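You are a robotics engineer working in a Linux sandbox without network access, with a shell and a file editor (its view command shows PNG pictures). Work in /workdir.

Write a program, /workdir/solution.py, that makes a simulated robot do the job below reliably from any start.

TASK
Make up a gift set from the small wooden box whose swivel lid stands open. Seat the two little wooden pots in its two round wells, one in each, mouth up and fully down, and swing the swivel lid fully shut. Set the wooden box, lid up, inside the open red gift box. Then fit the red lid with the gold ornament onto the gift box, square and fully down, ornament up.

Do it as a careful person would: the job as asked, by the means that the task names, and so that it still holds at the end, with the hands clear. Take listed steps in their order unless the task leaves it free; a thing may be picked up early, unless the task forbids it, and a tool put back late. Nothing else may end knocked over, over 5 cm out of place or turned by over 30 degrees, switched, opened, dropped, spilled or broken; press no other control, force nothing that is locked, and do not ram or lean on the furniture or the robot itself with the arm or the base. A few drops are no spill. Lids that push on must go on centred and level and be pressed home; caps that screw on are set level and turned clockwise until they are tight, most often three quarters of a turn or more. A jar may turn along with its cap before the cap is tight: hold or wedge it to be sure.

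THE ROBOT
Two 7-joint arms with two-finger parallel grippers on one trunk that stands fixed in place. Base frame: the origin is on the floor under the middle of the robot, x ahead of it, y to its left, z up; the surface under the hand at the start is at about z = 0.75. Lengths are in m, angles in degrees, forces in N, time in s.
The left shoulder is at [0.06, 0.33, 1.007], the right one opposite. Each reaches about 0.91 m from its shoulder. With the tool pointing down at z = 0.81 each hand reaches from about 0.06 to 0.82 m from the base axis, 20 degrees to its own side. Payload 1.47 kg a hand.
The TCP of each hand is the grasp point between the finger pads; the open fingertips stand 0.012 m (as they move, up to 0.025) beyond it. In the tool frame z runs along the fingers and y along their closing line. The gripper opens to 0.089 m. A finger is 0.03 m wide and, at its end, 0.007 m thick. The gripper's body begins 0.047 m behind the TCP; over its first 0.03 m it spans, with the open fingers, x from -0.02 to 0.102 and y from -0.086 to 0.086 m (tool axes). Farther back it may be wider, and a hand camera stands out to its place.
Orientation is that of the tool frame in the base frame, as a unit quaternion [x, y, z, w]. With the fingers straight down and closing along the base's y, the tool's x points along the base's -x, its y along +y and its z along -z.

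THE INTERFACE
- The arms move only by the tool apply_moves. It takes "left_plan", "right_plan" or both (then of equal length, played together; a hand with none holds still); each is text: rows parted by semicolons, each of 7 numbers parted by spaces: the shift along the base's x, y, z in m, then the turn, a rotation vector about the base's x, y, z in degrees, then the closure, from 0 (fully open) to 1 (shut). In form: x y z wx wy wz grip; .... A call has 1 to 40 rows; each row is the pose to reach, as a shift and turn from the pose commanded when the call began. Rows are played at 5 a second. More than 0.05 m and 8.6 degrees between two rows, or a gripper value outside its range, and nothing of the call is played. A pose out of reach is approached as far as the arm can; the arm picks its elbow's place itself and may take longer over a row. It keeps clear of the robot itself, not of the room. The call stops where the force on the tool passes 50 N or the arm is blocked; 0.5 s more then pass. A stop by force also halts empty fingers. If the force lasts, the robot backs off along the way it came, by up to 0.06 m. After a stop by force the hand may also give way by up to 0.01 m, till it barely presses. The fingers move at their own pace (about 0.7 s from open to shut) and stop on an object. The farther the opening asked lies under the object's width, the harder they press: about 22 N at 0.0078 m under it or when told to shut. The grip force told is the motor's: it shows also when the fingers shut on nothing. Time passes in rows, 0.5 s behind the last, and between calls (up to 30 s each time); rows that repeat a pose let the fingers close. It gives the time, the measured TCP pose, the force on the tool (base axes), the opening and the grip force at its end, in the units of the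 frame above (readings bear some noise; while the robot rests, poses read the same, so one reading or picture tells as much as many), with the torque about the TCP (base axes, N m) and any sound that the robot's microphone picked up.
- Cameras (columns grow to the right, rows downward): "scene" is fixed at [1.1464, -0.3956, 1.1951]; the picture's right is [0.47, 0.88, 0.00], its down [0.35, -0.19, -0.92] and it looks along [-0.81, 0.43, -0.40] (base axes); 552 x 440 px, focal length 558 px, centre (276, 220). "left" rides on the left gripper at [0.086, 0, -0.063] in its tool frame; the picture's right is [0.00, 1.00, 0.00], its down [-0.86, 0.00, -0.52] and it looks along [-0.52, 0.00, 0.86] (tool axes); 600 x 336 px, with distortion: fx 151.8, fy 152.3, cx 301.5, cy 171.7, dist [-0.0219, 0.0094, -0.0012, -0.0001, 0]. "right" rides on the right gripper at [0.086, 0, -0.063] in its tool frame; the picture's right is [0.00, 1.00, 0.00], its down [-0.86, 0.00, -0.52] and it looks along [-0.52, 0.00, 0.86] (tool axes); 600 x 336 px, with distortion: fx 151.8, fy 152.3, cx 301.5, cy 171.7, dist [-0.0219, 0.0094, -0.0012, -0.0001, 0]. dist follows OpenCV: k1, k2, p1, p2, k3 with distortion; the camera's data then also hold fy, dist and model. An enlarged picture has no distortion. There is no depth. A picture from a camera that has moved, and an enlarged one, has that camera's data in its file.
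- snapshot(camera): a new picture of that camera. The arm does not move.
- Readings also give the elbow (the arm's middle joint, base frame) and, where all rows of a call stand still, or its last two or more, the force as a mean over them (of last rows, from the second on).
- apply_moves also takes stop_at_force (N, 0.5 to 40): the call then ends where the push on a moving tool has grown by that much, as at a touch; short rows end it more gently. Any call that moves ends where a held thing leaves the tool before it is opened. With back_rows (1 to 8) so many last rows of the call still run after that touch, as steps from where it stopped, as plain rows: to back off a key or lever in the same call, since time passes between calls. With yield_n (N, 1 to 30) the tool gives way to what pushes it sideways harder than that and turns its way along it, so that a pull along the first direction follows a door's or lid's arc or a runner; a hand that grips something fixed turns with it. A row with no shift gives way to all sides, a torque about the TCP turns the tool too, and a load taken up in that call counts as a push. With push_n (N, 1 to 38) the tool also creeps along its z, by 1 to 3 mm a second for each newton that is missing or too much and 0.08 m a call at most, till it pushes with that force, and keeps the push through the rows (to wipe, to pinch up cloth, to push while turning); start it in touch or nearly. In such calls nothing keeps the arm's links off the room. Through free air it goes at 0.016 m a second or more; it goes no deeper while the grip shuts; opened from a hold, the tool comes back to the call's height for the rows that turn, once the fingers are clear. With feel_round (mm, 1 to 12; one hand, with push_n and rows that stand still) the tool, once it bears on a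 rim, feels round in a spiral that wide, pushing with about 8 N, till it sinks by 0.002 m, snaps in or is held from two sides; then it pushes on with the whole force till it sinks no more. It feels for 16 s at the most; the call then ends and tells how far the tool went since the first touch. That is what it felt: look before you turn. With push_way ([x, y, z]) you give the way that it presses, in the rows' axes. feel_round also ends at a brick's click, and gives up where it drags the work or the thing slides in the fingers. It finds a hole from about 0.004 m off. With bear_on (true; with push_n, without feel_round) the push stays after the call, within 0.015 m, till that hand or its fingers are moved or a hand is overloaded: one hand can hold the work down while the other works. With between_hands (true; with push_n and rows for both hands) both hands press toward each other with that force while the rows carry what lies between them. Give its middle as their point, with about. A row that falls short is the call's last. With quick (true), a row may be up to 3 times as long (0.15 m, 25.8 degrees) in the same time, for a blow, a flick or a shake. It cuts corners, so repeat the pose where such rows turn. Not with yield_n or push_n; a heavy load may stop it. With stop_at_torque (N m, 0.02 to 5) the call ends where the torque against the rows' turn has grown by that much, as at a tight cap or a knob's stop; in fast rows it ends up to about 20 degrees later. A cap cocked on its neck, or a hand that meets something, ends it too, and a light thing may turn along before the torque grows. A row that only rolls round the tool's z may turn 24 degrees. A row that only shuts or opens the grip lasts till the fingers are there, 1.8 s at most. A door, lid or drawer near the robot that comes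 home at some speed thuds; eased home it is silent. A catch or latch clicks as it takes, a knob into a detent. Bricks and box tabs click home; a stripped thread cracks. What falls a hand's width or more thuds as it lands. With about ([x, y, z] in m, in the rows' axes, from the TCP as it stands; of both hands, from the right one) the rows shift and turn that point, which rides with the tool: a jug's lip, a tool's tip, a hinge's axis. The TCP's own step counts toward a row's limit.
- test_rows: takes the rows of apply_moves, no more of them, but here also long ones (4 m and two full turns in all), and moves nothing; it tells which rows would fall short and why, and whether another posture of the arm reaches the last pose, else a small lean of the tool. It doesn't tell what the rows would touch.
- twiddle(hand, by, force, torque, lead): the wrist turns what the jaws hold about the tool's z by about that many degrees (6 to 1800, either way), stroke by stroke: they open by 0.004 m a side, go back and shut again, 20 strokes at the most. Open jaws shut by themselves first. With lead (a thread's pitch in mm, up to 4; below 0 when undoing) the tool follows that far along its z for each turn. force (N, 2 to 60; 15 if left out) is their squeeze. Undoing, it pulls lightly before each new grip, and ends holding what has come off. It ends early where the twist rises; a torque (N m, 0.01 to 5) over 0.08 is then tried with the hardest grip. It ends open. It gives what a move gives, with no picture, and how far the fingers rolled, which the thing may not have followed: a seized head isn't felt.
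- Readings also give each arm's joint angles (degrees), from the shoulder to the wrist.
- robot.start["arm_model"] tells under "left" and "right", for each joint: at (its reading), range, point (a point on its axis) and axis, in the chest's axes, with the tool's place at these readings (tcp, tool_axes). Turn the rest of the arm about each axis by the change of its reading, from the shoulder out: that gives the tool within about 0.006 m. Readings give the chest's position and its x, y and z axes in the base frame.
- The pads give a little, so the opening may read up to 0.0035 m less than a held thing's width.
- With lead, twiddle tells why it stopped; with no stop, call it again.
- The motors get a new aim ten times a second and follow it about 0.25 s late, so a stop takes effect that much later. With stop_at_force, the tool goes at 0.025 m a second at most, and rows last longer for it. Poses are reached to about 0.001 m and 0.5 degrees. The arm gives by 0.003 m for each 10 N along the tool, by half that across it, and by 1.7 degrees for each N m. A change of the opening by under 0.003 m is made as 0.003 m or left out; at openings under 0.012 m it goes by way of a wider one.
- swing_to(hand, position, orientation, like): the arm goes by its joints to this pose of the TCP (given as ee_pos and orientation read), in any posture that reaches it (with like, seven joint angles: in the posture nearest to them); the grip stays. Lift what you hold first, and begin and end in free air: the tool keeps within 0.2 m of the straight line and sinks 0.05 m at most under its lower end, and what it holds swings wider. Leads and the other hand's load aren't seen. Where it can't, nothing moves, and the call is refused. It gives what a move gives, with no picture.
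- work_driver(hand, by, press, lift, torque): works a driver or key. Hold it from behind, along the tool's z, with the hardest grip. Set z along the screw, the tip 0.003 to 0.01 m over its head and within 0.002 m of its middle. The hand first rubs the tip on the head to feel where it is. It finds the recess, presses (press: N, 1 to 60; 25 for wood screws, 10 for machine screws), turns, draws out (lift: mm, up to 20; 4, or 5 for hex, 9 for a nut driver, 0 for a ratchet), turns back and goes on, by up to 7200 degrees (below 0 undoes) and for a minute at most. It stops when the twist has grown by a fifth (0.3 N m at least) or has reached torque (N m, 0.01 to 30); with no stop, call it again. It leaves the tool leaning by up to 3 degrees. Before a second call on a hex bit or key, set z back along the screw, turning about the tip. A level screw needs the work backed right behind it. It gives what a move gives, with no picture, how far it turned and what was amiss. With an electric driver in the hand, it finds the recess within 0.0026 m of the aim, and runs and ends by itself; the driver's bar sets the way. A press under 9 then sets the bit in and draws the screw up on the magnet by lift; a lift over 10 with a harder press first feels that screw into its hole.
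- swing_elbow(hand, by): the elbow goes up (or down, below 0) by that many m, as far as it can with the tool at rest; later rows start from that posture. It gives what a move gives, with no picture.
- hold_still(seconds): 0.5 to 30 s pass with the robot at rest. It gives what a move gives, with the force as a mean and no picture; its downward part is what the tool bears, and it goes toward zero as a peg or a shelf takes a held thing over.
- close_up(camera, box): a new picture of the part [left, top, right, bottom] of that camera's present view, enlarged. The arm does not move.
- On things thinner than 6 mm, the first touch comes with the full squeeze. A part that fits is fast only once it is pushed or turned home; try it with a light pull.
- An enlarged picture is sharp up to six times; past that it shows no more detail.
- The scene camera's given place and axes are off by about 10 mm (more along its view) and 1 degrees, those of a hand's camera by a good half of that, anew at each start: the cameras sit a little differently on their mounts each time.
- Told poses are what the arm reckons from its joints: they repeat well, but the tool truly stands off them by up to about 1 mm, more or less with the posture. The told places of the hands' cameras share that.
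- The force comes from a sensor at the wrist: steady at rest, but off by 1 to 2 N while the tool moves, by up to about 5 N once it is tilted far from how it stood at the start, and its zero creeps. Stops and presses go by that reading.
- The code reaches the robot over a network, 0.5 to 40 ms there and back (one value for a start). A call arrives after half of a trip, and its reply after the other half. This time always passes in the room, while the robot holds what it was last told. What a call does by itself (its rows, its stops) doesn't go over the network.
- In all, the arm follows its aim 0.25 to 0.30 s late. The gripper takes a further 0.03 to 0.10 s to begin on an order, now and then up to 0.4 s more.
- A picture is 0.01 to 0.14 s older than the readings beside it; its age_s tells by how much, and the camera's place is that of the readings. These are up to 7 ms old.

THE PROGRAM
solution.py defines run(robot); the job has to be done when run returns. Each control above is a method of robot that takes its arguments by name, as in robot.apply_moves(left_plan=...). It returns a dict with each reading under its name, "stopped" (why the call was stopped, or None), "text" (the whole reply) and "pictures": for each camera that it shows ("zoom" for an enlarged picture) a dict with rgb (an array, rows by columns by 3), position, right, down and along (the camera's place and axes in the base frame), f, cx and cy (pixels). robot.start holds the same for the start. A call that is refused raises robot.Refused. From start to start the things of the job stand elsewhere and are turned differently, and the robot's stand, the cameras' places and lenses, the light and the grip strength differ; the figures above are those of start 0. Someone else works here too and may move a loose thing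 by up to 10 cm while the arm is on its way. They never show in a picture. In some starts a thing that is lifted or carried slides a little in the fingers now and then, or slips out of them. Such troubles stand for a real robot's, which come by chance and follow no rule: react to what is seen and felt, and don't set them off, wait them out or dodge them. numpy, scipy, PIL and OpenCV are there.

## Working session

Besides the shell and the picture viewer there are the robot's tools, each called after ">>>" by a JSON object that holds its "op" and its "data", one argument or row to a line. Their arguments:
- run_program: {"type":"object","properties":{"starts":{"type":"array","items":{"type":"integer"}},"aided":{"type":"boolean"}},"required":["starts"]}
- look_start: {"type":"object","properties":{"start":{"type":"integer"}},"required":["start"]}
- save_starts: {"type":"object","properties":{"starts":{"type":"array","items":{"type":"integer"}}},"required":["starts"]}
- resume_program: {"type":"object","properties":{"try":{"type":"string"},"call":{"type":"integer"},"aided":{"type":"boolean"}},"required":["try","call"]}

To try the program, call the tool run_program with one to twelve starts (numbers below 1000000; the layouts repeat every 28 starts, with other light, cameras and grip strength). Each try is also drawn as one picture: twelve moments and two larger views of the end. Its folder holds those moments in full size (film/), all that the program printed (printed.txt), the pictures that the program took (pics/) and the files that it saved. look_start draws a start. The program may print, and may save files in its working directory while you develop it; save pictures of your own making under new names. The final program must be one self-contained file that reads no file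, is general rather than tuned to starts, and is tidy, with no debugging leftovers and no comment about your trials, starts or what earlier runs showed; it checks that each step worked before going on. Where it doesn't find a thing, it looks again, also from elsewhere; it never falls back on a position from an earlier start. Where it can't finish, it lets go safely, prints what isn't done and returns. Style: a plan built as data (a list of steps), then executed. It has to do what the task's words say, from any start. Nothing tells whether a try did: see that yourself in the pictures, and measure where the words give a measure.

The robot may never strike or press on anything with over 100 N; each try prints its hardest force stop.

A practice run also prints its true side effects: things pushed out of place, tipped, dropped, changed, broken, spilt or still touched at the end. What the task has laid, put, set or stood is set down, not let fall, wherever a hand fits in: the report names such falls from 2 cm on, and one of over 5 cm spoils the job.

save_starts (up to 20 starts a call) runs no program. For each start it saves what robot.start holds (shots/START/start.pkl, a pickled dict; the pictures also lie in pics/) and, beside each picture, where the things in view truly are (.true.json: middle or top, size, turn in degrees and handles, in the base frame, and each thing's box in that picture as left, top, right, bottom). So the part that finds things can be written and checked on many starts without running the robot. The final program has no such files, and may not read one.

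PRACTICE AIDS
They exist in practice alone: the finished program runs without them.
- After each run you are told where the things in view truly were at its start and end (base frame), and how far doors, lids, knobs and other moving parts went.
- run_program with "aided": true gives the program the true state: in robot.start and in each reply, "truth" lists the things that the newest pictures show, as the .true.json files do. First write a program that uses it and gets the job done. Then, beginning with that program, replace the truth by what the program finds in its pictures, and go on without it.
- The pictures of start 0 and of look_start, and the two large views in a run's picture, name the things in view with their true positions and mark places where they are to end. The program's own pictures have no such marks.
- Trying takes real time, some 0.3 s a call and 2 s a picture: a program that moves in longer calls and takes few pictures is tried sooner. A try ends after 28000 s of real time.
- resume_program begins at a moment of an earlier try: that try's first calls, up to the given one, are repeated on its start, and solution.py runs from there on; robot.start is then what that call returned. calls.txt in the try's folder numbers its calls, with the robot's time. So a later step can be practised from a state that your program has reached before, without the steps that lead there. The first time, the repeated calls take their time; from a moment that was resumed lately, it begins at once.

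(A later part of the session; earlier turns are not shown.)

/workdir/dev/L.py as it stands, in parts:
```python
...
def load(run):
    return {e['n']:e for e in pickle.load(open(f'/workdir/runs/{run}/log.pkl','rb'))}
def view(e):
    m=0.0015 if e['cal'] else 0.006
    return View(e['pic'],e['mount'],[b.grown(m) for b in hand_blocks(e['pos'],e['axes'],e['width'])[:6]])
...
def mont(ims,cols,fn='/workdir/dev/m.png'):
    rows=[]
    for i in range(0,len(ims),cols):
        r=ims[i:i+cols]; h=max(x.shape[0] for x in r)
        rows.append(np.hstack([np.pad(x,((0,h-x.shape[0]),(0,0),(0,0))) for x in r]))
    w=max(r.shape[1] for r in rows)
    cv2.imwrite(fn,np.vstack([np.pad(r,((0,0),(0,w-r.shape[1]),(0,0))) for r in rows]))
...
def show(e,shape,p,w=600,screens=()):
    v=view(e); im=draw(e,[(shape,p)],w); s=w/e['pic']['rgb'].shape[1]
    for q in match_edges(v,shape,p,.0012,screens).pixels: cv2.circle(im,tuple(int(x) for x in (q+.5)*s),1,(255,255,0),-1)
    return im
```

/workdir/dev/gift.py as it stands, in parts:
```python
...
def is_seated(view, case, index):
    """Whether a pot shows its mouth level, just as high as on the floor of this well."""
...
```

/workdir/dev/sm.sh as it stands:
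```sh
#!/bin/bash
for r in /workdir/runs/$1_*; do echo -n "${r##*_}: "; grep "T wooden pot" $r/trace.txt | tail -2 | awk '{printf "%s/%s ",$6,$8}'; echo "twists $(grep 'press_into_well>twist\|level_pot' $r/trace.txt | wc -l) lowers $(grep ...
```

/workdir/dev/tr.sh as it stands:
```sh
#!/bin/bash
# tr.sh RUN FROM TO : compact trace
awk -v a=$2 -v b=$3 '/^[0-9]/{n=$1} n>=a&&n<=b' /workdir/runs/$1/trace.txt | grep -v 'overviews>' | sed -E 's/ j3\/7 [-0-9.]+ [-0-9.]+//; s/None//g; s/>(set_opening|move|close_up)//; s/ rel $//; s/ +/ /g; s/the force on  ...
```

>>> {"op": "run_program", "data": {
  "starts": [14,16,22,23,24,25,27,28,29,30,31,32],
  "aided": true
}}

```text
start 14: the program ran to its end; ended at 257 s after 160 calls; force stops 0; side effects: none; picture: runs/025_start14/film.png
truly, at the start (base frame, m): wooden pot middle [0.537, -0.47, 0.758], turned 12.0 degrees; pin end well top [0.453, -0.209, 0.752], turned 83.0 degrees; wooden pot middle [0.45, -0.009, 0.758], turned -20.0 degrees; free end well top [0.459, -0.163, 0.752], turned 83.0 degrees; swivel lid middle [0.436, -0.268, 0.78], turned to 120.0 degrees (shut 0.0, open 135.0); filled wooden box middle [0.456, -0.186, 0.763], turned 83.0 degrees; red gift box top [0.62, -0.02, 0.753], turned 90.0 degrees; red gift box lid middle [0.51, 0.312, 0.777], turned -16.0 degrees; red gift box middle [0.62, -0.02, 0.77], turned 90.0 degrees; wrapped parcel middle [0.816, -0.338, 0.868], turned 93.0 degrees; wrapped parcel middle [0.815, -0.338, 0.834], turned 93.0 degrees; wrapped parcel middle [0.813, -0.338, 0.801], turned 92.0 degrees; wrapped parcel middle [0.809, -0.234, 0.834], turned 92.0 degrees
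truly, at the end (base frame, m): pin end well top [0.621, -0.042, 0.756], turned 90.0 degrees; free end well top [0.621, 0.004, 0.756], turned 90.0 degrees; swivel lid middle [0.621, -0.019, 0.784], turned to 0.1 degrees (shut 0.0, open 135.0); filled wooden box middle [0.621, -0.019, 0.767], turned 90.0 degrees; red gift box top [0.62, -0.02, 0.753], turned 90.0 degrees; red gift box lid middle [0.619, -0.02, 0.783], turned -90.0 degrees; cut sheet of wrapping foil middle [0.53, -0.8, 0.75], its own corners [[0.624, -0.875, 0.751], [0.616, -0.715, 0.751], [0.436, -0.725, 0.75], [0.444, -0.885, 0.75]], 100% lying open
truly, parts that move: swivel lid turns from 0 (shut) to 135 (open) degrees: 120 at the start, -0 to 120 on the way, 0.1 at the end; swivel lid turns from 0 (shut) to 135 (open) degrees: 120 at the start, 120 to 120 on the way, 120 at the end; swivel lid turns from 0 (shut) to 135 (open) degrees: 0 at the start, 0 to 0 on the way, 0 at the end
seat a pot in the well by the pin: the fingers did not close on the pot
The gift set is made up.
cpu 33

start 16: the program ran to its end; ended at 714 s after 284 calls; force stops 0; side effects: none; picture: runs/025_start16/film.png
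truly, at the start (base frame, m): wooden pot middle [0.655, -0.479, 0.758], turned -166.0 degrees; pin end well top [0.52, -0.351, 0.752], turned -23.0 degrees; wooden pot middle [0.659, -0.291, 0.758], turned 111.0 degrees; free end well top [0.562, -0.369, 0.752], turned -23.0 degrees; swivel lid middle [0.468, -0.318, 0.78], turned to 120.0 degrees (shut 0.0, open 135.0); filled wooden box middle [0.541, -0.36, 0.763], turned -23.0 degrees; red gift box top [0.62, -0.02, 0.753], turned 90.0 degrees; red gift box lid middle [0.578, 0.237, 0.777], turned 78.0 degrees; red gift box middle [0.62, -0.02, 0.77], turned 90.0 degrees; wrapped parcel middle [0.806, -0.131, 0.834], turned 92.0 degrees; wrapped parcel middle [0.81, -0.015, 0.801], turned 91.0 degrees; wrapped parcel middle [0.816, -0.337, 0.868], turned 93.0 degrees; wrapped parcel middle [0.813, 0.092, 0.801], turned 89.0 degrees; wrapped parcel middle [0.806, -0.13, 0.801], turned 92.0 degrees
truly, at the end (base frame, m): wooden pot middle [0.518, -0.389, 0.761], turned -164.0 degrees; pin end well top [0.521, -0.39, 0.752], turned -22.0 degrees; wooden pot middle [0.521, -0.39, 0.778], turned 119.0 degrees; free end well top [0.563, -0.408, 0.752], turned -22.0 degrees; swivel lid middle [0.468, -0.358, 0.78], turned to 120.0 degrees (shut 0.0, open 135.0); filled wooden box middle [0.542, -0.399, 0.763], turned -22.0 degrees; red gift box top [0.62, -0.02, 0.753], turned 90.0 degrees; red gift box lid middle [0.578, 0.237, 0.777], turned 78.0 degrees; cut sheet of wrapping foil middle [0.53, -0.8, 0.75], its own corners [[0.624, -0.875, 0.751], [0.616, -0.715, 0.751], [0.436, -0.725, 0.75], [0.445, -0.884, 0.75]], 100% lying open
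truly, parts that move: swivel lid turns from 0 (shut) to 135 (open) degrees: 120 at the start, 120 to 120 on the way, 120 at the end; swivel lid turns from 0 (shut) to 135 (open) degrees: 120 at the start, 120 to 120 on the way, 120 at the end; swivel lid turns from 0 (shut) to 135 (open) degrees: 0 at the start, 0 to 0 on the way, 0 at the end; swivel lid turns from 0 (shut) to 135 (open) degrees: 120 at the start, 120 to 120 on the way, 120 at the end
seat a pot in the well by the pin: the pot does not stand mouth up on the floor of its well
seat a pot in the well by the pin: the pot does not stand mouth up on the floor of its well
seat a pot in the well by the pin: the gift box, the wooden box or a pot is nowhere to be seen
seat a pot in the well by the pin: the gift box, the wooden box or a pot is nowhere to be seen
Not done: seat a pot in the well by the pin; seat a pot in the other well; swing the swivel lid shut; set the wooden box in the gift box; fit the red lid on the gift box
cpu 274

start 22: the program ran to its end; ended at 204 s after 141 calls; force stops 0; side effects: none; picture: runs/025_start22/film.png
truly, at the start (base frame, m): wooden pot middle [0.482, -0.181, 0.758], turned 32.0 degrees; pin end well top [0.602, -0.276, 0.752], turned 136.0 degrees; wooden pot middle [0.451, -0.258, 0.758], turned -129.0 degrees; free end well top [0.57, -0.244, 0.752], turned 136.0 degrees; swivel lid middle [0.639, -0.325, 0.78], turned to 120.0 degrees (shut 0.0, open 135.0); filled wooden box middle [0.586, -0.26, 0.763], turned 136.0 degrees; red gift box top [0.62, 0.03, 0.753], turned 90.0 degrees; red gift box lid middle [0.539, 0.356, 0.777], turned 45.0 degrees; red gift box middle [0.62, 0.03, 0.77], turned 90.0 degrees
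truly, at the end (base frame, m): pin end well top [0.643, 0.03, 0.756], turned 180.0 degrees; free end well top [0.597, 0.03, 0.756], turned 180.0 degrees; swivel lid middle [0.62, 0.03, 0.784], turned to 0.1 degrees (shut 0.0, open 135.0); filled wooden box middle [0.62, 0.03, 0.767], turned 180.0 degrees; red gift box top [0.62, 0.03, 0.753], turned 90.0 degrees; red gift box lid middle [0.62, 0.03, 0.783], turned 90.0 degrees; cut sheet of wrapping foil middle [0.53, -0.75, 0.75], its own corners [[0.624, -0.825, 0.751], [0.616, -0.665, 0.751], [0.436, -0.675, 0.75], [0.445, -0.834, 0.75]], 100% lying open
truly, parts that move: swivel lid turns from 0 (shut) to 135 (open) degrees: 120 at the start, -0 to 120.1 on the way, 0.1 at the end; swivel lid turns from 0 (shut) to 135 (open) degrees: 120 at the start, 120 to 120 on the way, 120 at the end; swivel lid turns from 0 (shut) to 135 (open) degrees: 0 at the start, 0 to 0 on the way, 0 at the end
fit the red lid on the gift box: the fingers did not close on the red lid
The gift set is made up.
cpu 23

start 23: the program ran to its end; ended at 260 s after 163 calls; force stops 0; side effects: none; picture: runs/025_start23/film.png
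truly, at the start (base frame, m): wooden pot middle [0.479, -0.021, 0.758], turned -4.0 degrees; pin end well top [0.478, -0.323, 0.752], turned 35.0 degrees; wooden pot middle [0.52, -0.159, 0.758], turned -33.0 degrees; free end well top [0.516, -0.297, 0.752], turned 35.0 degrees; swivel lid middle [0.423, -0.35, 0.78], turned to 120.0 degrees (shut 0.0, open 135.0); filled wooden box middle [0.497, -0.31, 0.763], turned 35.0 degrees; red gift box top [0.62, 0.03, 0.753], turned 90.0 degrees; red gift box lid middle [0.549, 0.36, 0.777], turned 84.0 degrees; red gift box middle [0.62, 0.03, 0.77], turned 90.0 degrees
truly, at the end (base frame, m): pin end well top [0.62, 0.009, 0.756], turned 90.0 degrees; free end well top [0.62, 0.054, 0.756], turned 90.0 degrees; swivel lid middle [0.62, 0.031, 0.784], turned to 0.0 degrees (shut 0.0, open 135.0); filled wooden box middle [0.62, 0.031, 0.767], turned 90.0 degrees; red gift box top [0.62, 0.03, 0.753], turned 90.0 degrees; red gift box lid middle [0.62, 0.031, 0.783], turned 90.0 degrees; cut sheet of wrapping foil middle [0.53, -0.75, 0.75], its own corners [[0.624, -0.825, 0.751], [0.616, -0.665, 0.751], [0.436, -0.675, 0.75], [0.445, -0.834, 0.75]], 100% lying open
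truly, parts that move: swivel lid turns from 0 (shut) to 135 (open) degrees: 120 at the start, -0 to 120 on the way, 0 at the end; swivel lid turns from 0 (shut) to 135 (open) degrees: 120 at the start, 120 to 120 on the way, 120 at the end; swivel lid turns from 0 (shut) to 135 (open) degrees: 0 at the start, 0 to 0 on the way, 0 at the end; swivel lid turns from 0 (shut) to 135 (open) degrees: 120 at the start, 120 to 120 on the way, 120 at the end
seat a pot in the other well: the fingers did not close on the pot
The gift set is made up.
cpu 33

start 24: the program ran to its end; ended at 216 s after 137 calls; force stops 0; side effects: none; picture: runs/025_start24/film.png
truly, at the start (base frame, m): wooden pot middle [0.503, -0.317, 0.758], turned 54.0 degrees; pin end well top [0.547, -0.234, 0.752], turned 9.0 degrees; wooden pot middle [0.408, -0.248, 0.758], turned 80.0 degrees; free end well top [0.592, -0.227, 0.752], turned 9.0 degrees; swivel lid middle [0.485, -0.234, 0.78], turned to 120.0 degrees (shut 0.0, open 135.0); filled wooden box middle [0.569, -0.231, 0.763], turned 9.0 degrees; red gift box top [0.57, 0.03, 0.753], turned 90.0 degrees; red gift box lid middle [0.575, 0.327, 0.777], turned 96.0 degrees; red gift box middle [0.57, 0.03, 0.77], turned 90.0 degrees; wrapped parcel middle [0.766, -0.287, 0.868], turned 93.0 degrees; wrapped parcel middle [0.765, -0.288, 0.834], turned 93.0 degrees; wrapped parcel middle [0.76, -0.184, 0.834], turned 92.0 degrees; wrapped parcel middle [0.763, -0.288, 0.801], turned 92.0 degrees
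truly, at the end (base frame, m): pin end well top [0.548, 0.031, 0.756], turned 0.0 degrees; free end well top [0.594, 0.031, 0.756], turned 0.0 degrees; swivel lid middle [0.571, 0.031, 0.784], turned to 0.0 degrees (shut 0.0, open 135.0); filled wooden box middle [0.571, 0.031, 0.767], turned 0.0 degrees; red gift box top [0.57, 0.03, 0.753], turned 90.0 degrees; red gift box lid middle [0.571, 0.03, 0.783], turned 90.0 degrees; cut sheet of wrapping foil middle [0.48, -0.75, 0.75], its own corners [[0.574, -0.825, 0.751], [0.566, -0.665, 0.751], [0.386, -0.675, 0.75], [0.395, -0.834, 0.75]], 100% lying open
truly, parts that move: swivel lid turns from 0 (shut) to 135 (open) degrees: 120 at the start, -0 to 120.6 on the way, 0 at the end; swivel lid turns from 0 (shut) to 135 (open) degrees: 120 at the start, 120 to 120 on the way, 120 at the end; swivel lid turns from 0 (shut) to 135 (open) degrees: 0 at the start, 0 to 0 on the way, 0 at the end
The gift set is made up.
cpu 20

start 25: the program ran to its end; ended at 318 s after 194 calls; force stops 0; side effects: none; picture: runs/025_start25/film.png
truly, at the start (base frame, m): wooden pot middle [0.582, -0.393, 0.758], turned -149.0 degrees; pin end well top [0.56, -0.21, 0.752], turned 131.0 degrees; wooden pot middle [0.516, -0.302, 0.758], turned -43.0 degrees; free end well top [0.53, -0.176, 0.752], turned 131.0 degrees; swivel lid middle [0.593, -0.263, 0.78], turned to 120.0 degrees (shut 0.0, open 135.0); filled wooden box middle [0.545, -0.193, 0.763], turned 131.0 degrees; red gift box top [0.62, -0.02, 0.753], turned 90.0 degrees; red gift box lid middle [0.543, 0.18, 0.777], turned 168.0 degrees; red gift box middle [0.62, -0.02, 0.77], turned 90.0 degrees; wrapped parcel middle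 [0.806, -0.131, 0.834], turned 92.0 degrees; wrapped parcel middle [0.81, -0.015, 0.801], turned 91.0 degrees; wrapped parcel middle [0.816, -0.337, 0.868], turned 93.0 degrees; wrapped parcel middle [0.813, 0.092, 0.801], turned 89.0 degrees; wrapped parcel middle [0.806, -0.13, 0.801], turned 92.0 degrees; wrapped parcel middle [0.81, -0.017, 0.767], turned 90.0 degrees; wrapped parcel middle [0.815, -0.338, 0.834], turned 93.0 degrees
truly, at the end (base frame, m): pin end well top [0.622, -0.044, 0.756], turned 90.0 degrees; free end well top [0.622, 0.002, 0.756], turned 90.0 degrees; swivel lid middle [0.622, -0.021, 0.784], turned to 0.0 degrees (shut 0.0, open 135.0); filled wooden box middle [0.622, -0.021, 0.767], turned 90.0 degrees; red gift box top [0.621, -0.02, 0.753], turned 90.0 degrees; red gift box lid middle [0.622, -0.021, 0.783], turned 90.0 degrees; cut sheet of wrapping foil middle [0.53, -0.8, 0.75], its own corners [[0.624, -0.875, 0.751], [0.616, -0.715, 0.751], [0.436, -0.725, 0.75], [0.445, -0.884, 0.75]], 100% lying open
truly, parts that move: swivel lid turns from 0 (shut) to 135 (open) degrees: 120 at the start, -0 to 120 on the way, 0 at the end; swivel lid turns from 0 (shut) to 135 (open) degrees: 120 at the start, 120 to 120 on the way, 120 at the end; swivel lid turns from 0 (shut) to 135 (open) degrees: 0 at the start, 0 to 0 on the way, 0 at the end
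seat a pot in the other well: the pot slipped out of the fingers
seat a pot in the other well: the pot slipped out of the fingers
The gift set is made up.
cpu 42

start 27: the program ran to its end; ended at 248 s after 160 calls; force stops 0; side effects: none; picture: runs/025_start27/film.png
truly, at the start (base frame, m): wooden pot middle [0.582, -0.39, 0.758], turned -145.0 degrees; pin end well top [0.627, -0.174, 0.752], turned -118.0 degrees; wooden pot middle [0.457, -0.062, 0.758], turned 114.0 degrees; free end well top [0.605, -0.214, 0.752], turned -118.0 degrees; swivel lid middle [0.664, -0.124, 0.78], turned to 120.0 degrees (shut 0.0, open 135.0); filled wooden box middle [0.616, -0.194, 0.763], turned -118.0 degrees; red gift box top [0.57, 0.03, 0.753], turned 90.0 degrees; red gift box lid middle [0.504, 0.304, 0.777], turned 66.0 degrees; red gift box middle [0.57, 0.03, 0.77], turned 90.0 degrees; wrapped parcel middle [0.76, 0.035, 0.801], turned 91.0 degrees; wrapped parcel middle [0.763, 0.142, 0.801], turned 89.0 degrees; wrapped parcel middle [0.756, -0.081, 0.834], turned 92.0 degrees; wrapped parcel middle [0.761, 0.14, 0.767], turned 89.0 degrees; wrapped parcel middle [0.76, 0.033, 0.767], turned 90.0 degrees; wrapped parcel middle [0.756, -0.08, 0.801], turned 92.0 degrees; wrapped parcel middle [0.817, 0.136, 0.801], turned 89.0 degrees
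truly, at the end (base frame, m): pin end well top [0.571, 0.053, 0.756], turned -89.0 degrees; free end well top [0.571, 0.008, 0.756], turned -89.0 degrees; swivel lid middle [0.571, 0.03, 0.784], turned to 0.0 degrees (shut 0.0, open 135.0); filled wooden box middle [0.571, 0.03, 0.767], turned -89.0 degrees; red gift box top [0.571, 0.03, 0.753], turned 90.0 degrees; red gift box lid middle [0.571, 0.031, 0.783], turned 90.0 degrees; cut sheet of wrapping foil middle [0.48, -0.75, 0.75], its own corners [[0.574, -0.825, 0.751], [0.566, -0.665, 0.751], [0.386, -0.675, 0.75], [0.395, -0.834, 0.75]], 100% lying open
truly, parts that move: swivel lid turns from 0 (shut) to 135 (open) degrees: 120 at the start, -0 to 120 on the way, 0 at the end; swivel lid turns from 0 (shut) to 135 (open) degrees: 120 at the start, 120 to 120 on the way, 120 at the end; swivel lid turns from 0 (shut) to 135 (open) degrees: 0 at the start, 0 to 0 on the way, 0 at the end; swivel lid turns from 0 (shut) to 135 (open) degrees: 112.6 at the start, 112.6 to 112.6 on the way, 112.6 at the end
seat a pot in the well by the pin: the fingers met something on their way down
The gift set is made up.
cpu 32

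start 28: the program ran to its end; ended at 196 s after 131 calls; force stops 0; side effects: none; picture: runs/025_start28/film.png
truly, at the start (base frame, m): wooden pot middle [0.471, -0.08, 0.758], turned 67.0 degrees; pin end well top [0.557, -0.254, 0.752], turned 66.0 degrees; wooden pot middle [0.593, -0.143, 0.758], turned 8.0 degrees; free end well top [0.575, -0.212, 0.752], turned 66.0 degrees; swivel lid middle [0.523, -0.306, 0.78], turned to 120.0 degrees (shut 0.0, open 135.0); filled wooden box middle [0.566, -0.233, 0.763], turned 66.0 degrees; red gift box top [0.62, -0.02, 0.753], turned 90.0 degrees; red gift box lid middle [0.651, 0.239, 0.777], turned 45.0 degrees; wrapped parcel middle [0.816, -0.337, 0.868], turned 93.0 degrees; red gift box middle [0.62, -0.02, 0.77], turned 90.0 degrees; wrapped parcel middle [0.815, -0.338, 0.834], turned 93.0 degrees; wrapped parcel middle [0.81, -0.234, 0.834], turned 92.0 degrees; wrapped parcel middle [0.813, -0.338, 0.801], turned 92.0 degrees; wrapped parcel middle [0.809, -0.233, 0.801], turned 91.0 degrees; wrapped parcel middle [0.811, -0.338, 0.767], turned 93.0 degrees; wrapped parcel middle [0.806, -0.131, 0.834], turned 92.0 degrees
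truly, at the end (base frame, m): pin end well top [0.62, -0.044, 0.756], turned 90.0 degrees; free end well top [0.62, 0.002, 0.756], turned 90.0 degrees; swivel lid middle [0.62, -0.021, 0.784], turned to 0.0 degrees (shut 0.0, open 135.0); filled wooden box middle [0.62, -0.021, 0.767], turned 90.0 degrees; red gift box top [0.62, -0.02, 0.753], turned 90.0 degrees; red gift box lid middle [0.62, -0.02, 0.783], turned 90.0 degrees; cut sheet of wrapping foil middle [0.53, -0.8, 0.75], its own corners [[0.624, -0.875, 0.751], [0.616, -0.715, 0.751], [0.436, -0.725, 0.75], [0.445, -0.884, 0.75]], 100% lying open
truly, parts that move: swivel lid turns from 0 (shut) to 135 (open) degrees: 120 at the start, -0 to 120 on the way, 0 at the end
The gift set is made up.
cpu 21

start 29: the program ran to its end; ended at 335 s after 210 calls; force stops 0; side effects: none; picture: runs/025_start29/film.png
truly, at the start (base frame, m): wooden pot middle [0.512, -0.313, 0.758], turned -160.0 degrees; pin end well top [0.49, -0.234, 0.752], turned 149.0 degrees; wooden pot middle [0.592, -0.335, 0.758], turned -48.0 degrees; free end well top [0.451, -0.21, 0.752], turned 149.0 degrees; swivel lid middle [0.537, -0.274, 0.78], turned to 120.0 degrees (shut 0.0, open 135.0); filled wooden box middle [0.47, -0.222, 0.763], turned 149.0 degrees; red gift box top [0.62, 0.03, 0.753], turned 90.0 degrees; red gift box lid middle [0.547, 0.37, 0.777], turned -122.0 degrees; red gift box middle [0.62, 0.03, 0.77], turned 90.0 degrees
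truly, at the end (base frame, m): pin end well top [0.643, 0.03, 0.756], turned -180.0 degrees; free end well top [0.597, 0.029, 0.756], turned -180.0 degrees; swivel lid middle [0.62, 0.03, 0.784], turned to 0.0 degrees (shut 0.0, open 135.0); filled wooden box middle [0.62, 0.03, 0.767], turned -180.0 degrees; red gift box top [0.62, 0.03, 0.753], turned 90.0 degrees; red gift box lid middle [0.619, 0.029, 0.783], turned -90.0 degrees; cut sheet of wrapping foil middle [0.53, -0.75, 0.75], its own corners [[0.624, -0.825, 0.751], [0.616, -0.665, 0.751], [0.436, -0.675, 0.75], [0.445, -0.834, 0.75]], 100% lying open
truly, parts that move: swivel lid turns from 0 (shut) to 135 (open) degrees: 120 at the start, -0 to 120.2 on the way, 0 at the end; swivel lid turns from 0 (shut) to 135 (open) degrees: 120 at the start, 120 to 120 on the way, 120 at the end; swivel lid turns from 0 (shut) to 135 (open) degrees: 0 at the start, 0 to 0 on the way, 0 at the end; swivel lid turns from 0 (shut) to 135 (open) degrees: 118.9 at the start, 118.9 to 118.9 on the way, 118.9 at the end; swivel lid turns from 0 (shut) to 135 (open) degrees: 118.5 at the start, 118.5 to 118.5 on the way, 118.5 at the end
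seat a pot in the well by the pin: there is no free place for the wooden box
set down the wooden box: the wooden box slipped out of the fingers
seat a pot in the well by the pin: the wooden box slipped out of the fingers
The gift set is made up.
cpu 43

start 30: the program ran to its end; ended at 264 s after 161 calls; force stops 0; side effects: none; picture: runs/025_start30/film.png
truly, at the start (base frame, m): wooden pot middle [0.499, -0.38, 0.758], turned -105.0 degrees; pin end well top [0.618, -0.225, 0.752], turned 55.0 degrees; wooden pot middle [0.655, -0.33, 0.758], turned 6.0 degrees; free end well top [0.644, -0.188, 0.752], turned 55.0 degrees; swivel lid middle [0.574, -0.269, 0.78], turned to 120.0 degrees (shut 0.0, open 135.0); filled wooden box middle [0.631, -0.207, 0.763], turned 55.0 degrees; red gift box top [0.62, 0.03, 0.753], turned 90.0 degrees; red gift box lid middle [0.538, 0.288, 0.777], turned -174.0 degrees; red gift box middle [0.62, 0.03, 0.77], turned 90.0 degrees; wrapped parcel middle [0.813, 0.142, 0.801], turned 89.0 degrees; wrapped parcel middle [0.81, 0.035, 0.801], turned 91.0 degrees; wrapped parcel middle [0.816, -0.287, 0.868], turned 93.0 degrees; wrapped parcel middle [0.811, 0.14, 0.767], turned 89.0 degrees; wrapped parcel middle [0.815, -0.288, 0.834], turned 93.0 degrees; wrapped parcel middle [0.81, 0.033, 0.767], turned 90.0 degrees; wrapped parcel middle [0.806, -0.081, 0.834], turned 92.0 degrees
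truly, at the end (base frame, m): pin end well top [0.623, 0.007, 0.756], turned 90.0 degrees; free end well top [0.623, 0.053, 0.756], turned 90.0 degrees; swivel lid middle [0.623, 0.03, 0.784], turned to 0.0 degrees (shut 0.0, open 135.0); filled wooden box middle [0.623, 0.03, 0.767], turned 90.0 degrees; red gift box top [0.622, 0.03, 0.753], turned 90.0 degrees; red gift box lid middle [0.623, 0.029, 0.783], turned 90.0 degrees; cut sheet of wrapping foil middle [0.53, -0.75, 0.75], its own corners [[0.624, -0.825, 0.751], [0.616, -0.665, 0.751], [0.436, -0.675, 0.75], [0.445, -0.834, 0.75]], 100% lying open
truly, parts that move: swivel lid turns from 0 (shut) to 135 (open) degrees: 120 at the start, -0 to 120.7 on the way, 0 at the end; swivel lid turns from 0 (shut) to 135 (open) degrees: 120 at the start, 120 to 120 on the way, 120 at the end; swivel lid turns from 0 (shut) to 135 (open) degrees: 0 at the start, 0 to 0 on the way, 0 at the end
seat a pot in the well by the pin: the fingers did not close on the pot
The gift set is made up.
cpu 31

start 31: the program ran to its end; ended at 267 s after 153 calls; force stops 0; side effects: none; picture: runs/025_start31/film.png
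truly, at the start (base frame, m): wooden pot middle [0.557, -0.217, 0.758], turned 87.0 degrees; pin end well top [0.658, -0.198, 0.752], turned -51.0 degrees; wooden pot middle [0.447, 0.125, 0.758], turned 27.0 degrees; free end well top [0.686, -0.234, 0.752], turned -51.0 degrees; swivel lid middle [0.628, -0.144, 0.78], turned to 120.0 degrees (shut 0.0, open 135.0); filled wooden box middle [0.672, -0.216, 0.763], turned -51.0 degrees; red gift box top [0.62, 0.08, 0.753], turned 90.0 degrees; red gift box lid middle [0.523, 0.308, 0.777], turned -85.0 degrees; red gift box middle [0.62, 0.08, 0.77], turned 90.0 degrees; wrapped parcel middle [0.816, -0.237, 0.868], turned 93.0 degrees; wrapped parcel middle [0.815, -0.238, 0.834], turned 93.0 degrees; wrapped parcel middle [0.809, -0.134, 0.834], turned 92.0 degrees; wrapped parcel middle [0.813, -0.238, 0.801], turned 92.0 degrees; wrapped parcel middle [0.809, -0.133, 0.801], turned 91.0 degrees; wrapped parcel middle [0.811, -0.238, 0.767], turned 93.0 degrees; wrapped parcel middle [0.807, -0.133, 0.767], turned 92.0 degrees
truly, at the end (base frame, m): pin end well top [0.598, 0.081, 0.756], turned 0.0 degrees; free end well top [0.644, 0.081, 0.756], turned 0.0 degrees; swivel lid middle [0.621, 0.081, 0.784], turned to 0.0 degrees (shut 0.0, open 135.0); filled wooden box middle [0.621, 0.081, 0.767], turned 0.0 degrees; red gift box top [0.62, 0.08, 0.753], turned 90.0 degrees; red gift box lid middle [0.62, 0.08, 0.783], turned -90.0 degrees; cut sheet of wrapping foil middle [0.53, -0.7, 0.75], its own corners [[0.624, -0.775, 0.751], [0.616, -0.615, 0.751], [0.436, -0.625, 0.75], [0.445, -0.784, 0.75]], 100% lying open
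truly, parts that move: swivel lid turns from 0 (shut) to 135 (open) degrees: 120 at the start, -0 to 120.7 on the way, 0 at the end; swivel lid turns from 0 (shut) to 135 (open) degrees: 120 at the start, 120 to 120 on the way, 120 at the end; swivel lid turns from 0 (shut) to 135 (open) degrees: 0 at the start, 0 to 0 on the way, 0 at the end
The gift set is made up.
cpu 52

start 32: the program ran to its end; ended at 219 s after 147 calls; force stops 0; side effects: none; picture: runs/025_start32/film.png
truly, at the start (base frame, m): wooden pot middle [0.591, -0.366, 0.758], turned 20.0 degrees; pin end well top [0.631, -0.176, 0.752], turned -96.0 degrees; wooden pot middle [0.454, -0.099, 0.758], turned 176.0 degrees; free end well top [0.627, -0.221, 0.752], turned -96.0 degrees; swivel lid middle [0.648, -0.116, 0.78], turned to 120.0 degrees (shut 0.0, open 135.0); filled wooden box middle [0.629, -0.199, 0.763], turned -96.0 degrees; red gift box top [0.57, 0.03, 0.753], turned 90.0 degrees; red gift box lid middle [0.537, 0.375, 0.777], turned -112.0 degrees; red gift box middle [0.57, 0.03, 0.77], turned 90.0 degrees; wrapped parcel middle [0.76, 0.035, 0.801], turned 91.0 degrees; wrapped parcel middle [0.763, 0.142, 0.801], turned 89.0 degrees; wrapped parcel middle [0.756, -0.081, 0.834], turned 92.0 degrees; wrapped parcel middle [0.766, -0.287, 0.868], turned 93.0 degrees; wrapped parcel middle [0.76, 0.033, 0.767], turned 90.0 degrees; wrapped parcel middle [0.761, 0.14, 0.767], turned 89.0 degrees; wrapped parcel middle [0.756, -0.08, 0.801], turned 92.0 degrees
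truly, at the end (base frame, m): pin end well top [0.57, 0.053, 0.756], turned -90.0 degrees; free end well top [0.57, 0.008, 0.756], turned -90.0 degrees; swivel lid middle [0.57, 0.03, 0.784], turned to 0.0 degrees (shut 0.0, open 135.0); filled wooden box middle [0.57, 0.03, 0.767], turned -90.0 degrees; red gift box top [0.57, 0.03, 0.753], turned 90.0 degrees; red gift box lid middle [0.57, 0.03, 0.783], turned -90.0 degrees; cut sheet of wrapping foil middle [0.48, -0.75, 0.75], its own corners [[0.574, -0.825, 0.751], [0.566, -0.665, 0.751], [0.386, -0.675, 0.75], [0.395, -0.834, 0.75]], 100% lying open
truly, parts that move: swivel lid turns from 0 (shut) to 135 (open) degrees: 120 at the start, -0 to 120 on the way, 0 at the end; swivel lid turns from 0 (shut) to 135 (open) degrees: 120 at the start, 120 to 120 on the way, 120 at the end; swivel lid turns from 0 (shut) to 135 (open) degrees: 0 at the start, 0 to 0 on the way, 0 at the end
The gift set is made up.
cpu 22
```

```bash
cd /workdir; dev/sm.sh 025; dev/tr.sh 025_start16 24 85 | grep -v "check_load" | grep -n "" | sed -n '28,75p' | cut -d: -f2-
```

```text
start14: 0.765)/0 0.765)/0 twists 0 lowers 1
start16: 0.761)/0 0.778)/0 twists 0 lowers 0
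start22: 0.765)/0 0.765)/0 twists 0 lowers 1
start23: 0.765)/0 0.765)/0 twists 0 lowers 1
start24: 0.765)/0 0.765)/0 twists 0 lowers 1
start25: 0.765)/0 0.765)/0 twists 0 lowers 1
start27: 0.765)/0 0.765)/0 twists 0 lowers 1
start28: 0.765)/0 0.765)/0 twists 0 lowers 1
start29: 0.765)/0 0.765)/0 twists 0 lowers 1
start30: 0.765)/0 0.765)/0 twists 0 lowers 1
start31: 0.765)/0 0.765)/0 twists 0 lowers 1
start32: 0.765)/0 0.765)/0 twists 0 lowers 1
41 69.6 seat_pot>press_into_well>feel [0.5183, -0.3504, 0.7918] yaw 175.8 w 0.0
42 70.8 seat_pot>press_into_well>rise [0.5183, -0.3508, 0.8427] yaw 175.8 w 0.0
43 72.1 seat_pot>press_into_well [0.5185, -0.3507, 0.8428] yaw 175.8 w 0.0623
44 close_up seat_pot>press_into_well
 T wooden pot (0.519, -0.351, 0.761) 172.0 0 
 fit Case [ 0.5387 -0.3599 0.75 ] [337.4 121.6] 0.88 157.0 d [-0.6 -0.3 0. ] 
53 96.0 survey_wooden_things>inspect_wells>approach>travel [0.5389, -0.3589, 0.8451] yaw 156.7 w 0.0619
54 close_up survey_wooden_things>inspect_wells>approach>look_at_case
 fit Case [ 0.5387 -0.359 0.75 ] [337.2 121.7] 0.84 214.5 d [-0.4 0.3 0. ] 
55 97.6 survey_wooden_things>inspect_wells>press_into_well [0.5181, -0.3498, 0.8456] yaw 156.7 w 0.0
56 103.0 survey_wooden_things>inspect_wells>press_into_well>feel [0.518, -0.3501, 0.7977] yaw 156.7 w 0.0
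57 104.3 survey_wooden_things>inspect_wells>press_into_well>feel [0.5182, -0.35, 0.7915] yaw 156.7 w 0.0
58 105.5 survey_wooden_things>inspect_wells>press_into_well>rise [0.5175, -0.3497, 0.8437] yaw 156.6 w 0.0
59 107.1 survey_wooden_things>inspect_wells>press_into_well [0.5176, -0.3498, 0.8437] yaw 156.6 w 0.0623
60 close_up survey_wooden_things>inspect_wells>press_into_well
 fit Case [ 0.5394 -0.3592 0.75 ] [337.2 121.9] 0.92 180.5 d [ 0.6 -0.1 0. ] 
61 107.9 survey_wooden_things>inspect_wells>approach>travel [0.539, -0.3596, 0.8449] yaw 157.2 w 0.0623
62 close_up survey_wooden_things>inspect_wells>approach>look_at_case
 fit Case [ 0.5391 -0.3592 0.75 ] [337.2 121.7] 0.86 217.0 d [-0.3 0. 0. ] 
63 109.4 survey_wooden_things>inspect_wells>press_into_well [0.5604, -0.3682, 0.8448] yaw 157.2 w 0.0
64 114.8 survey_wooden_things>inspect_wells>press_into_well>feel [0.5601, -0.3681, 0.7977] yaw 157.2 w 0.0
65 116.2 survey_wooden_things>inspect_wells>press_into_well>feel [0.5602, -0.3683, 0.7895] yaw 157.2 w 0.0
66 117.3 survey_wooden_things>inspect_wells>press_into_well>rise [0.5599, -0.3681, 0.8448] yaw 157.2 w 0.0
67 118.9 survey_wooden_things>inspect_wells>press_into_well [0.5602, -0.368, 0.845] yaw 157.2 w 0.0623
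68 close_up survey_wooden_things>inspect_wells>press_into_well
 fit Case [ 0.5389 -0.359 0.75 ] [337.2 122.5] 0.88 175.0 d [-0.1 0.2 0. ] 
69 130.5 seat_pot>make_room>pick_case>approach>travel [0.5391, -0.359, 0.8445] yaw 157.2 w 0.0623
70 close_up seat_pot>make_room>pick_case>approach>look_at_case
 fit Case [ 0.5393 -0.3593 0.75 ] [337.2 121.8] 0.84 181.0 d [ 0.3 -0.3 0. ] 
71 134.3 seat_pot>make_room>pick_case>descend>feel [0.539, -0.3589, 0.7821] yaw 157.2 w 0.0623
72 135.7 seat_pot>make_room>pick_case>pick_up>pinch [0.539, -0.3588, 0.782] yaw 157.2 w 0.0479
73 137.4 seat_pot>make_room>pick_case>pick_up [0.539, -0.3598, 0.8423] yaw 157.2 w 0.0479
74 138.5 seat_pot>make_room>put_aside>travel [0.5392, -0.399, 0.8414] yaw 157.3 w 0.0479
75 139.2 seat_pot>make_room>put_aside>stand_load [0.5395, -0.3987, 0.8413] yaw 157.3 w 0.0479
76 142.4 seat_pot>make_room>put_aside>stand_load>feel [0.5387, -0.399, 0.79] yaw 157.2 w 0.0479
77 144.5 seat_pot>make_room>put_aside>stand_load>feel [0.5392, -0.3988, 0.7822] yaw 157.3 w 0.0479 stopped in row 8 (right hand): FORCE
79 147.0 seat_pot>make_room>put_aside>stand_load>release [0.5391, -0.3988, 0.7821] yaw 157.3 w 0.049
80 148.2 seat_pot>make_room>put_aside>stand_load>release [0.5391, -0.3988, 0.7821] yaw 157.3 w 0.0581
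81 149.6 seat_pot>make_room>put_aside>stand_load>rise [0.5391, -0.3986, 0.8455] yaw 157.3 w 0.0581
82 close_up seat_pot>make_room>look_at_case
 T wooden pot (0.519, -0.39, 0.761) 173.0 0 
 T swivel lid (0.467, -0.358, 0.78) 120.0
 T filled wooden box (0.541, -0.399, 0.763) -22.0 0 
 fit Case [ 0.539 -0.398 0.75 ] [-22.1 121.6] 0.80 197.0 d [-0.2 1.3 0. ] 
83 151.4 seat_pot>turn_pot_over>study_pot>approach>travel [0.654, -0.2885, 0.8446] yaw 167.1 w 0.0889
84 close_up seat_pot>turn_pot_over>study_pot>approach>look_at_pot
 fit Pot [ 0.657 -0.2903 0.7585] [0. 0.] 1.00 48.0 d [ 2.9 -1.9 0. ] 
85 152.8 seat_pot>pick_pot>approach>travel [0.6567, -0.29, 0.8444] yaw 139.9 w 0.0471
```

```bash
cd /workdir; dev/tr.sh 025_start16 31 40 | grep -v "check_load"; for r in runs/02[45]_*; do echo -n "${r##*t}:"; grep "press_into_well>feel " $r/trace.txt | grep -v inspect| awk '{printf " %s%s",$6,(/stopped/?"F":"")}'; echo -n " | "; done | tr -d ']'; cd dev; cat > t9.py <<'E'
from L import *
E=load('025_start16'); print(E[44]['mount'])
mont([show(E[44],Case,E[54]['case'],500),show(E[54],Case,E[60]['case'],500)],2)
print(is_seated(view(E[44]),E[60]['case'],0),is_seated(view(E[60]),E[62]['case'],0))
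E
python3 t9.py
```

```text
31 56.5 seat_pot>pick_pot>pick_up [0.6524, -0.4772, 0.8239] yaw -180.0 w 0.0319
32 58.5 seat_pot>approach>travel [0.5188, -0.3499, 0.8244] yaw 177.0 w 0.0319
33 close_up seat_pot>approach>sight_pot_and_well
 T wooden pot (0.521, -0.35, 0.807) -168.0 1 rel [ 2.2 0.1 17.4]
 fit WholePot [ 0.5184 -0.3502 0.8012] [0. 0.] 0.21 13.0 d [-0.9 -0.5 -0.1] 
 fit WholePot [ 0.5293 -0.3502 0.8106] [0. 0.] 0.29 19.0 d [ 5. -0.2 5.3] 
 fit WholePot [ 0.5326 -0.3485 0.8067] [0. 0.] 0.42 30.0 d [8.3 1.4 5.4] 
 fit Case [ 0.5395 -0.3596 0.75 ] [335.9 120. ] 0.75 123.5 d [-0.7 -0.6 0. ] 
34 60.0 seat_pot>feel [0.5188, -0.3512, 0.8087] yaw 175.8 w 0.0319
35 close_up seat_pot>sight_pot_and_well
 T wooden pot (0.521, -0.351, 0.792) -170.0 2 rel [ 2.1 -0.3 16.7]
 fit WholePot [ 0.5284 -0.3515 0.7992] [0. 0.] 0.34 22.0 d [ 4.5 -0.5 5.9] 
 fit WholePot [ 0.5278 -0.351 0.7961] [0. 0.] 0.22 14.0 d [ 3.9 -0.1 6.8] 
 fit Case [ 0.5393 -0.3596 0.75 ] [337.2 120. ] 0.85 103.0 d [-0.1 -0. 0. ] 
36 61.5 seat_pot>feel [0.5181, -0.3522, 0.8016] yaw 175.8 w 0.0319
37 63.0 seat_pot>release [0.5181, -0.3522, 0.8016] yaw 175.8 w 0.0327
38 64.2 seat_pot>release [0.5181, -0.3522, 0.8016] yaw 175.8 w 0.0388
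39 64.9 seat_pot>press_into_well>rise [0.5182, -0.3521, 0.8159] yaw 175.8 w 0.0388
40 66.2 seat_pot>press_into_well [0.5178, -0.3505, 0.8159] yaw 175.8 w 0.0
10: 0.7934F 0.7934F | 11: 0.7934F 0.7932F | 12: 0.7938F 0.7936F | 13: 0.7936F 0.7934F | 14: 0.7938F 0.794F | 15: 0.7932F 0.8025F 0.7934F | 16: 0.7918F 0.7917F | 17: 0.7937F 0.7936F | 18: 0.7926F 0.7927F | 19: 0.7932F 0.7932F | 20: 0.7938F 0.7939F | 21: 0.7994F 0.7936F 0.7937F | 14: 0.7939F 0.7939F | 16: 0.7918 0.8087F 0.8086F 0.8087F | 22: 0.7932F 0.7931F | 23: 0.7937F 0.7934F | 24: 0.7934F 0.8035F 0.798F 0.7935F | 25: 0.7936F 0.7935F | 27: 0.7994F 0.7935F 0.7933F | 28: 0.7942F 0.7942F | 29: 0.7934F 0.7932F | 30: 0.7933F 0.7932F | 31: 0.7935F 0.7934F | 32: 0.793F 0.793F | [-0.0028  0.0035 -0.0167  0.1147  1.0126 -0.5264]
True True
```

View /workdir/dev/m.png

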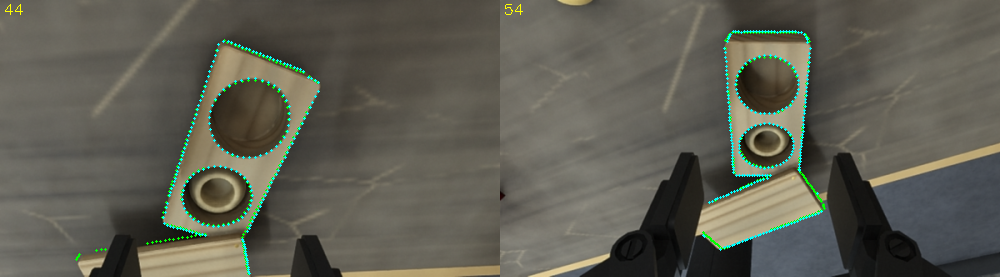

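```bash
cd /workdir; dev/tr.sh 025_start29 24 75 | grep -v "check_load\|release\|close_up" | cut -c1-140; grep -n "fit WholePot" runs/025_start16/trace.txt | wc -l
```

```text
25 41.9 seat_pot>make_room>pick_case>approach>travel [0.47, -0.2276, 0.85] yaw 156.5 w 0.0621
26 43.4 seat_pot>make_room>pick_case>approach>travel [0.4699, -0.2234, 0.8452] yaw 149.5 w 0.0621
 fit Case [ 0.4703 -0.2219 0.75 ] [149.3 120.3] 0.98 274.0 d [ 0.7 -0.3 0. ] 
28 47.2 seat_pot>make_room>pick_case>descend>feel [0.4701, -0.2223, 0.7815] yaw 149.5 w 0.0621
29 48.4 seat_pot>make_room>pick_case>pick_up>pinch [0.47, -0.2224, 0.7814] yaw 149.0 w 0.0481
30 50.0 seat_pot>make_room>pick_case>pick_up [0.4698, -0.222, 0.8418] yaw 149.0 w 0.0484
31 51.6 seat_pot>make_room>put_aside>travel [0.49, -0.2222, 0.8412] yaw 179.0 w 0.0484
32 52.3 seat_pot>make_room>put_aside>stand_load [0.4901, -0.2224, 0.8412] yaw 178.9 w 0.0484
33 54.8 seat_pot>make_room>put_aside>stand_load>feel [0.4905, -0.2224, 0.8114] yaw 179.0 w 0.0484 stopped in row 10 (right hand): FORCE
35 57.1 seat_pot>make_room>put_aside>travel>rise [0.4905, -0.2221, 0.8418] yaw 179.0 w 0.0484
36 58.6 seat_pot>make_room>put_aside>travel [0.4901, -0.1423, 0.8412] yaw 149.1 w 0.0481
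37 59.4 seat_pot>make_room>put_aside>stand_load [0.4899, -0.1426, 0.8412] yaw 149.1 w 0.0481
38 61.9 seat_pot>make_room>put_aside>stand_load>feel [0.4901, -0.1426, 0.8099] yaw 149.3 w 0.0481 stopped in row 10 (right hand): FORCE
40 64.2 seat_pot>make_room>put_aside>travel>rise [0.4896, -0.1428, 0.8424] yaw 149.3 w 0.0481
41 65.5 seat_pot>make_room>put_aside>travel [0.5696, -0.2028, 0.8415] yaw 149.0 w 0.0481
42 66.3 seat_pot>make_room>put_aside>stand_load [0.5692, -0.2024, 0.8418] yaw 149.0 w 0.0481
43 68.9 seat_pot>make_room>put_aside>stand_load>feel [0.5698, -0.2024, 0.8096] yaw 149.0 w 0.0481 stopped in row 10 (right hand): FORCE
45 71.1 empty_hands>put_aside>travel>rise [0.5697, -0.2022, 0.8417] yaw 149.0 w 0.038 stopped in row 3 (right hand): the held thing left the
 T wooden pot (0.511, -0.313, 0.758) -161.0 0 
 T swivel lid (0.619, -0.256, 0.78) 118.9
 T filled wooden box (0.554, -0.202, 0.763) 147.0 0 
55 93.3 survey_wooden_things>inspect_wells>approach>travel [0.5537, -0.2036, 0.8456] yaw -31.7 w 0.0615
 fit Case [ 0.5541 -0.2023 0.75 ] [147.7 119.6] 0.95 242.0 d [-0.1 -0.4 0. ] 
57 95.1 survey_wooden_things>inspect_wells>press_into_well [0.5739, -0.2135, 0.8463] yaw -32.0 w 0.0
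58 100.4 survey_wooden_things>inspect_wells>press_into_well>feel [0.5737, -0.214, 0.799] yaw -32.0 w 0.0
59 102.0 survey_wooden_things>inspect_wells>press_into_well>feel [0.5735, -0.2148, 0.7887] yaw -32.0 w 0.0
60 103.2 survey_wooden_things>inspect_wells>press_into_well>rise [0.5733, -0.2144, 0.8449] yaw -32.0 w 0.0
61 104.5 survey_wooden_things>inspect_wells>press_into_well [0.5735, -0.2144, 0.8449] yaw -32.0 w 0.0623
 fit Case [ 0.554 -0.2023 0.75 ] [147.7 120.4] 1.00 198.0 d [-0.1 0. 0. ] 
63 105.3 survey_wooden_things>inspect_wells>approach>travel [0.5541, -0.2029, 0.8446] yaw -32.0 w 0.0621
 fit Case [ 0.5531 -0.2027 0.75 ] [147.7 119.2] 0.94 238.0 d [-1. -0.4 0. ] 
65 106.4 survey_wooden_things>inspect_wells>press_into_well [0.5335, -0.1906, 0.845] yaw -32.0 w 0.0
66 111.7 survey_wooden_things>inspect_wells>press_into_well>feel [0.5343, -0.19, 0.7979] yaw -32.0 w 0.0
67 113.1 survey_wooden_things>inspect_wells>press_into_well>feel [0.5333, -0.1907, 0.7902] yaw -32.0 w 0.0
68 114.2 survey_wooden_things>inspect_wells>press_into_well>rise [0.5334, -0.1903, 0.8445] yaw -32.0 w 0.0
69 115.6 survey_wooden_things>inspect_wells>press_into_well [0.5336, -0.1902, 0.8446] yaw -32.0 w 0.0623
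 fit Case [ 0.5542 -0.2023 0.75 ] [147.7 112.8] 1.00 198.0 d [1.1 0.4 0. ] 
71 124.2 seat_pot>make_room>pick_case>approach>travel [0.553, -0.2019, 0.845] yaw 161.4 w 0.0623
72 125.2 seat_pot>make_room>pick_case>approach>travel [0.5542, -0.2024, 0.8453] yaw 147.5 w 0.0623
 fit Case [ 0.5545 -0.2025 0.75 ] [147.3 119.4] 0.99 276.0 d [ 0.3 -0.2 0. ] 
74 129.0 seat_pot>make_room>pick_case>descend>feel [0.5544, -0.203, 0.7817] yaw 147.1 w 0.0623
75 130.3 seat_pot>make_room>pick_case>pick_up>pinch [0.5543, -0.2029, 0.7819] yaw 147.1 w 0.0481
10
```

```bash
cd /workdir; ls runs/025_start29/film; python3 -c "
import cv2,glob
f=sorted(glob.glob('runs/025_start29/film/*'))[2]; im=cv2.imread(f); print(f,im.shape); cv2.imwrite('dev/m.png',im)"; sed -n '29,33p' runs/025_start29/calls.txt | cut -c1-200; dev/tr.sh 025_start29 75 84 | grep -v "check_load\|release\|close_up" | cut -c1-140
```

```text
00_0s.png
01_18s.png
02_47s.png
03_64s.png
04_93s.png
05_113s.png
06_140s.png
07_172s.png
08_207s.png
09_245s.png
10_289s.png
11_335s.png
runs/025_start29/film/02_47s.png (400, 640, 3)
29 48.4 s apply_moves
30 50.0 s apply_moves
31 51.6 s apply_moves
32 52.3 s apply_moves
33 54.8 s apply_moves
75 130.3 seat_pot>make_room>pick_case>pick_up>pinch [0.5543, -0.2029, 0.7819] yaw 147.1 w 0.0481
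76 131.7 seat_pot>make_room>pick_case>pick_up [0.5548, -0.2026, 0.8364] yaw 147.1 w 0.0383 stopped in row 5 (right hand): the held thing lef
 T swivel lid (0.611, -0.253, 0.78) 118.5
 T filled wooden box (0.547, -0.198, 0.763) 147.0 0 
```

View /workdir/dev/m.png

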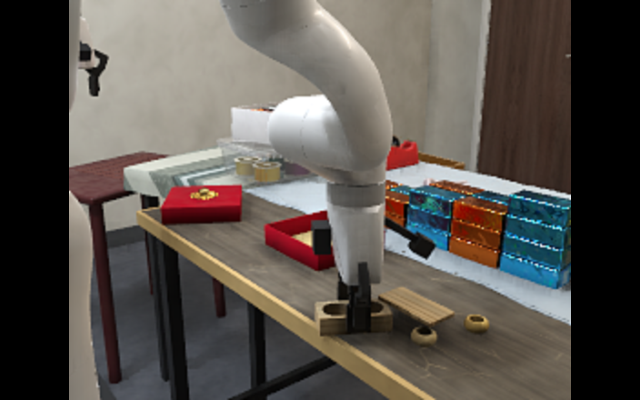

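```bash
cd /workdir; python3 -c "
import cv2,glob
f=sorted(glob.glob('runs/025_start29/film/*'))[3]; im=cv2.imread(f)[180:380,230:530]; cv2.imwrite('dev/m.png',cv2.resize(im,None,fx=2,fy=2))"; for r in runs/02[2-5]_*; do grep -h "make_room>put_aside>stand_load>feel.*stopped" $r/trace.txt | awk -v r=${r##*/} '{print r,$6,$10}'; done | tr '\n' ';'
```

```text
022_start1 0.7818] 0.048;023_start4 0.7818] 0.048;023_start5 0.7829] 0.0481;024_start13 0.782] 0.048;024_start19 0.7828] 0.048;025_start16 0.7822] 0.0479;025_start29 0.8114] 0.0484;025_start29 0.8099] 0.0481;025_start29 0.8096] 0.0481;025_start32 0.7821] 0.048;
```

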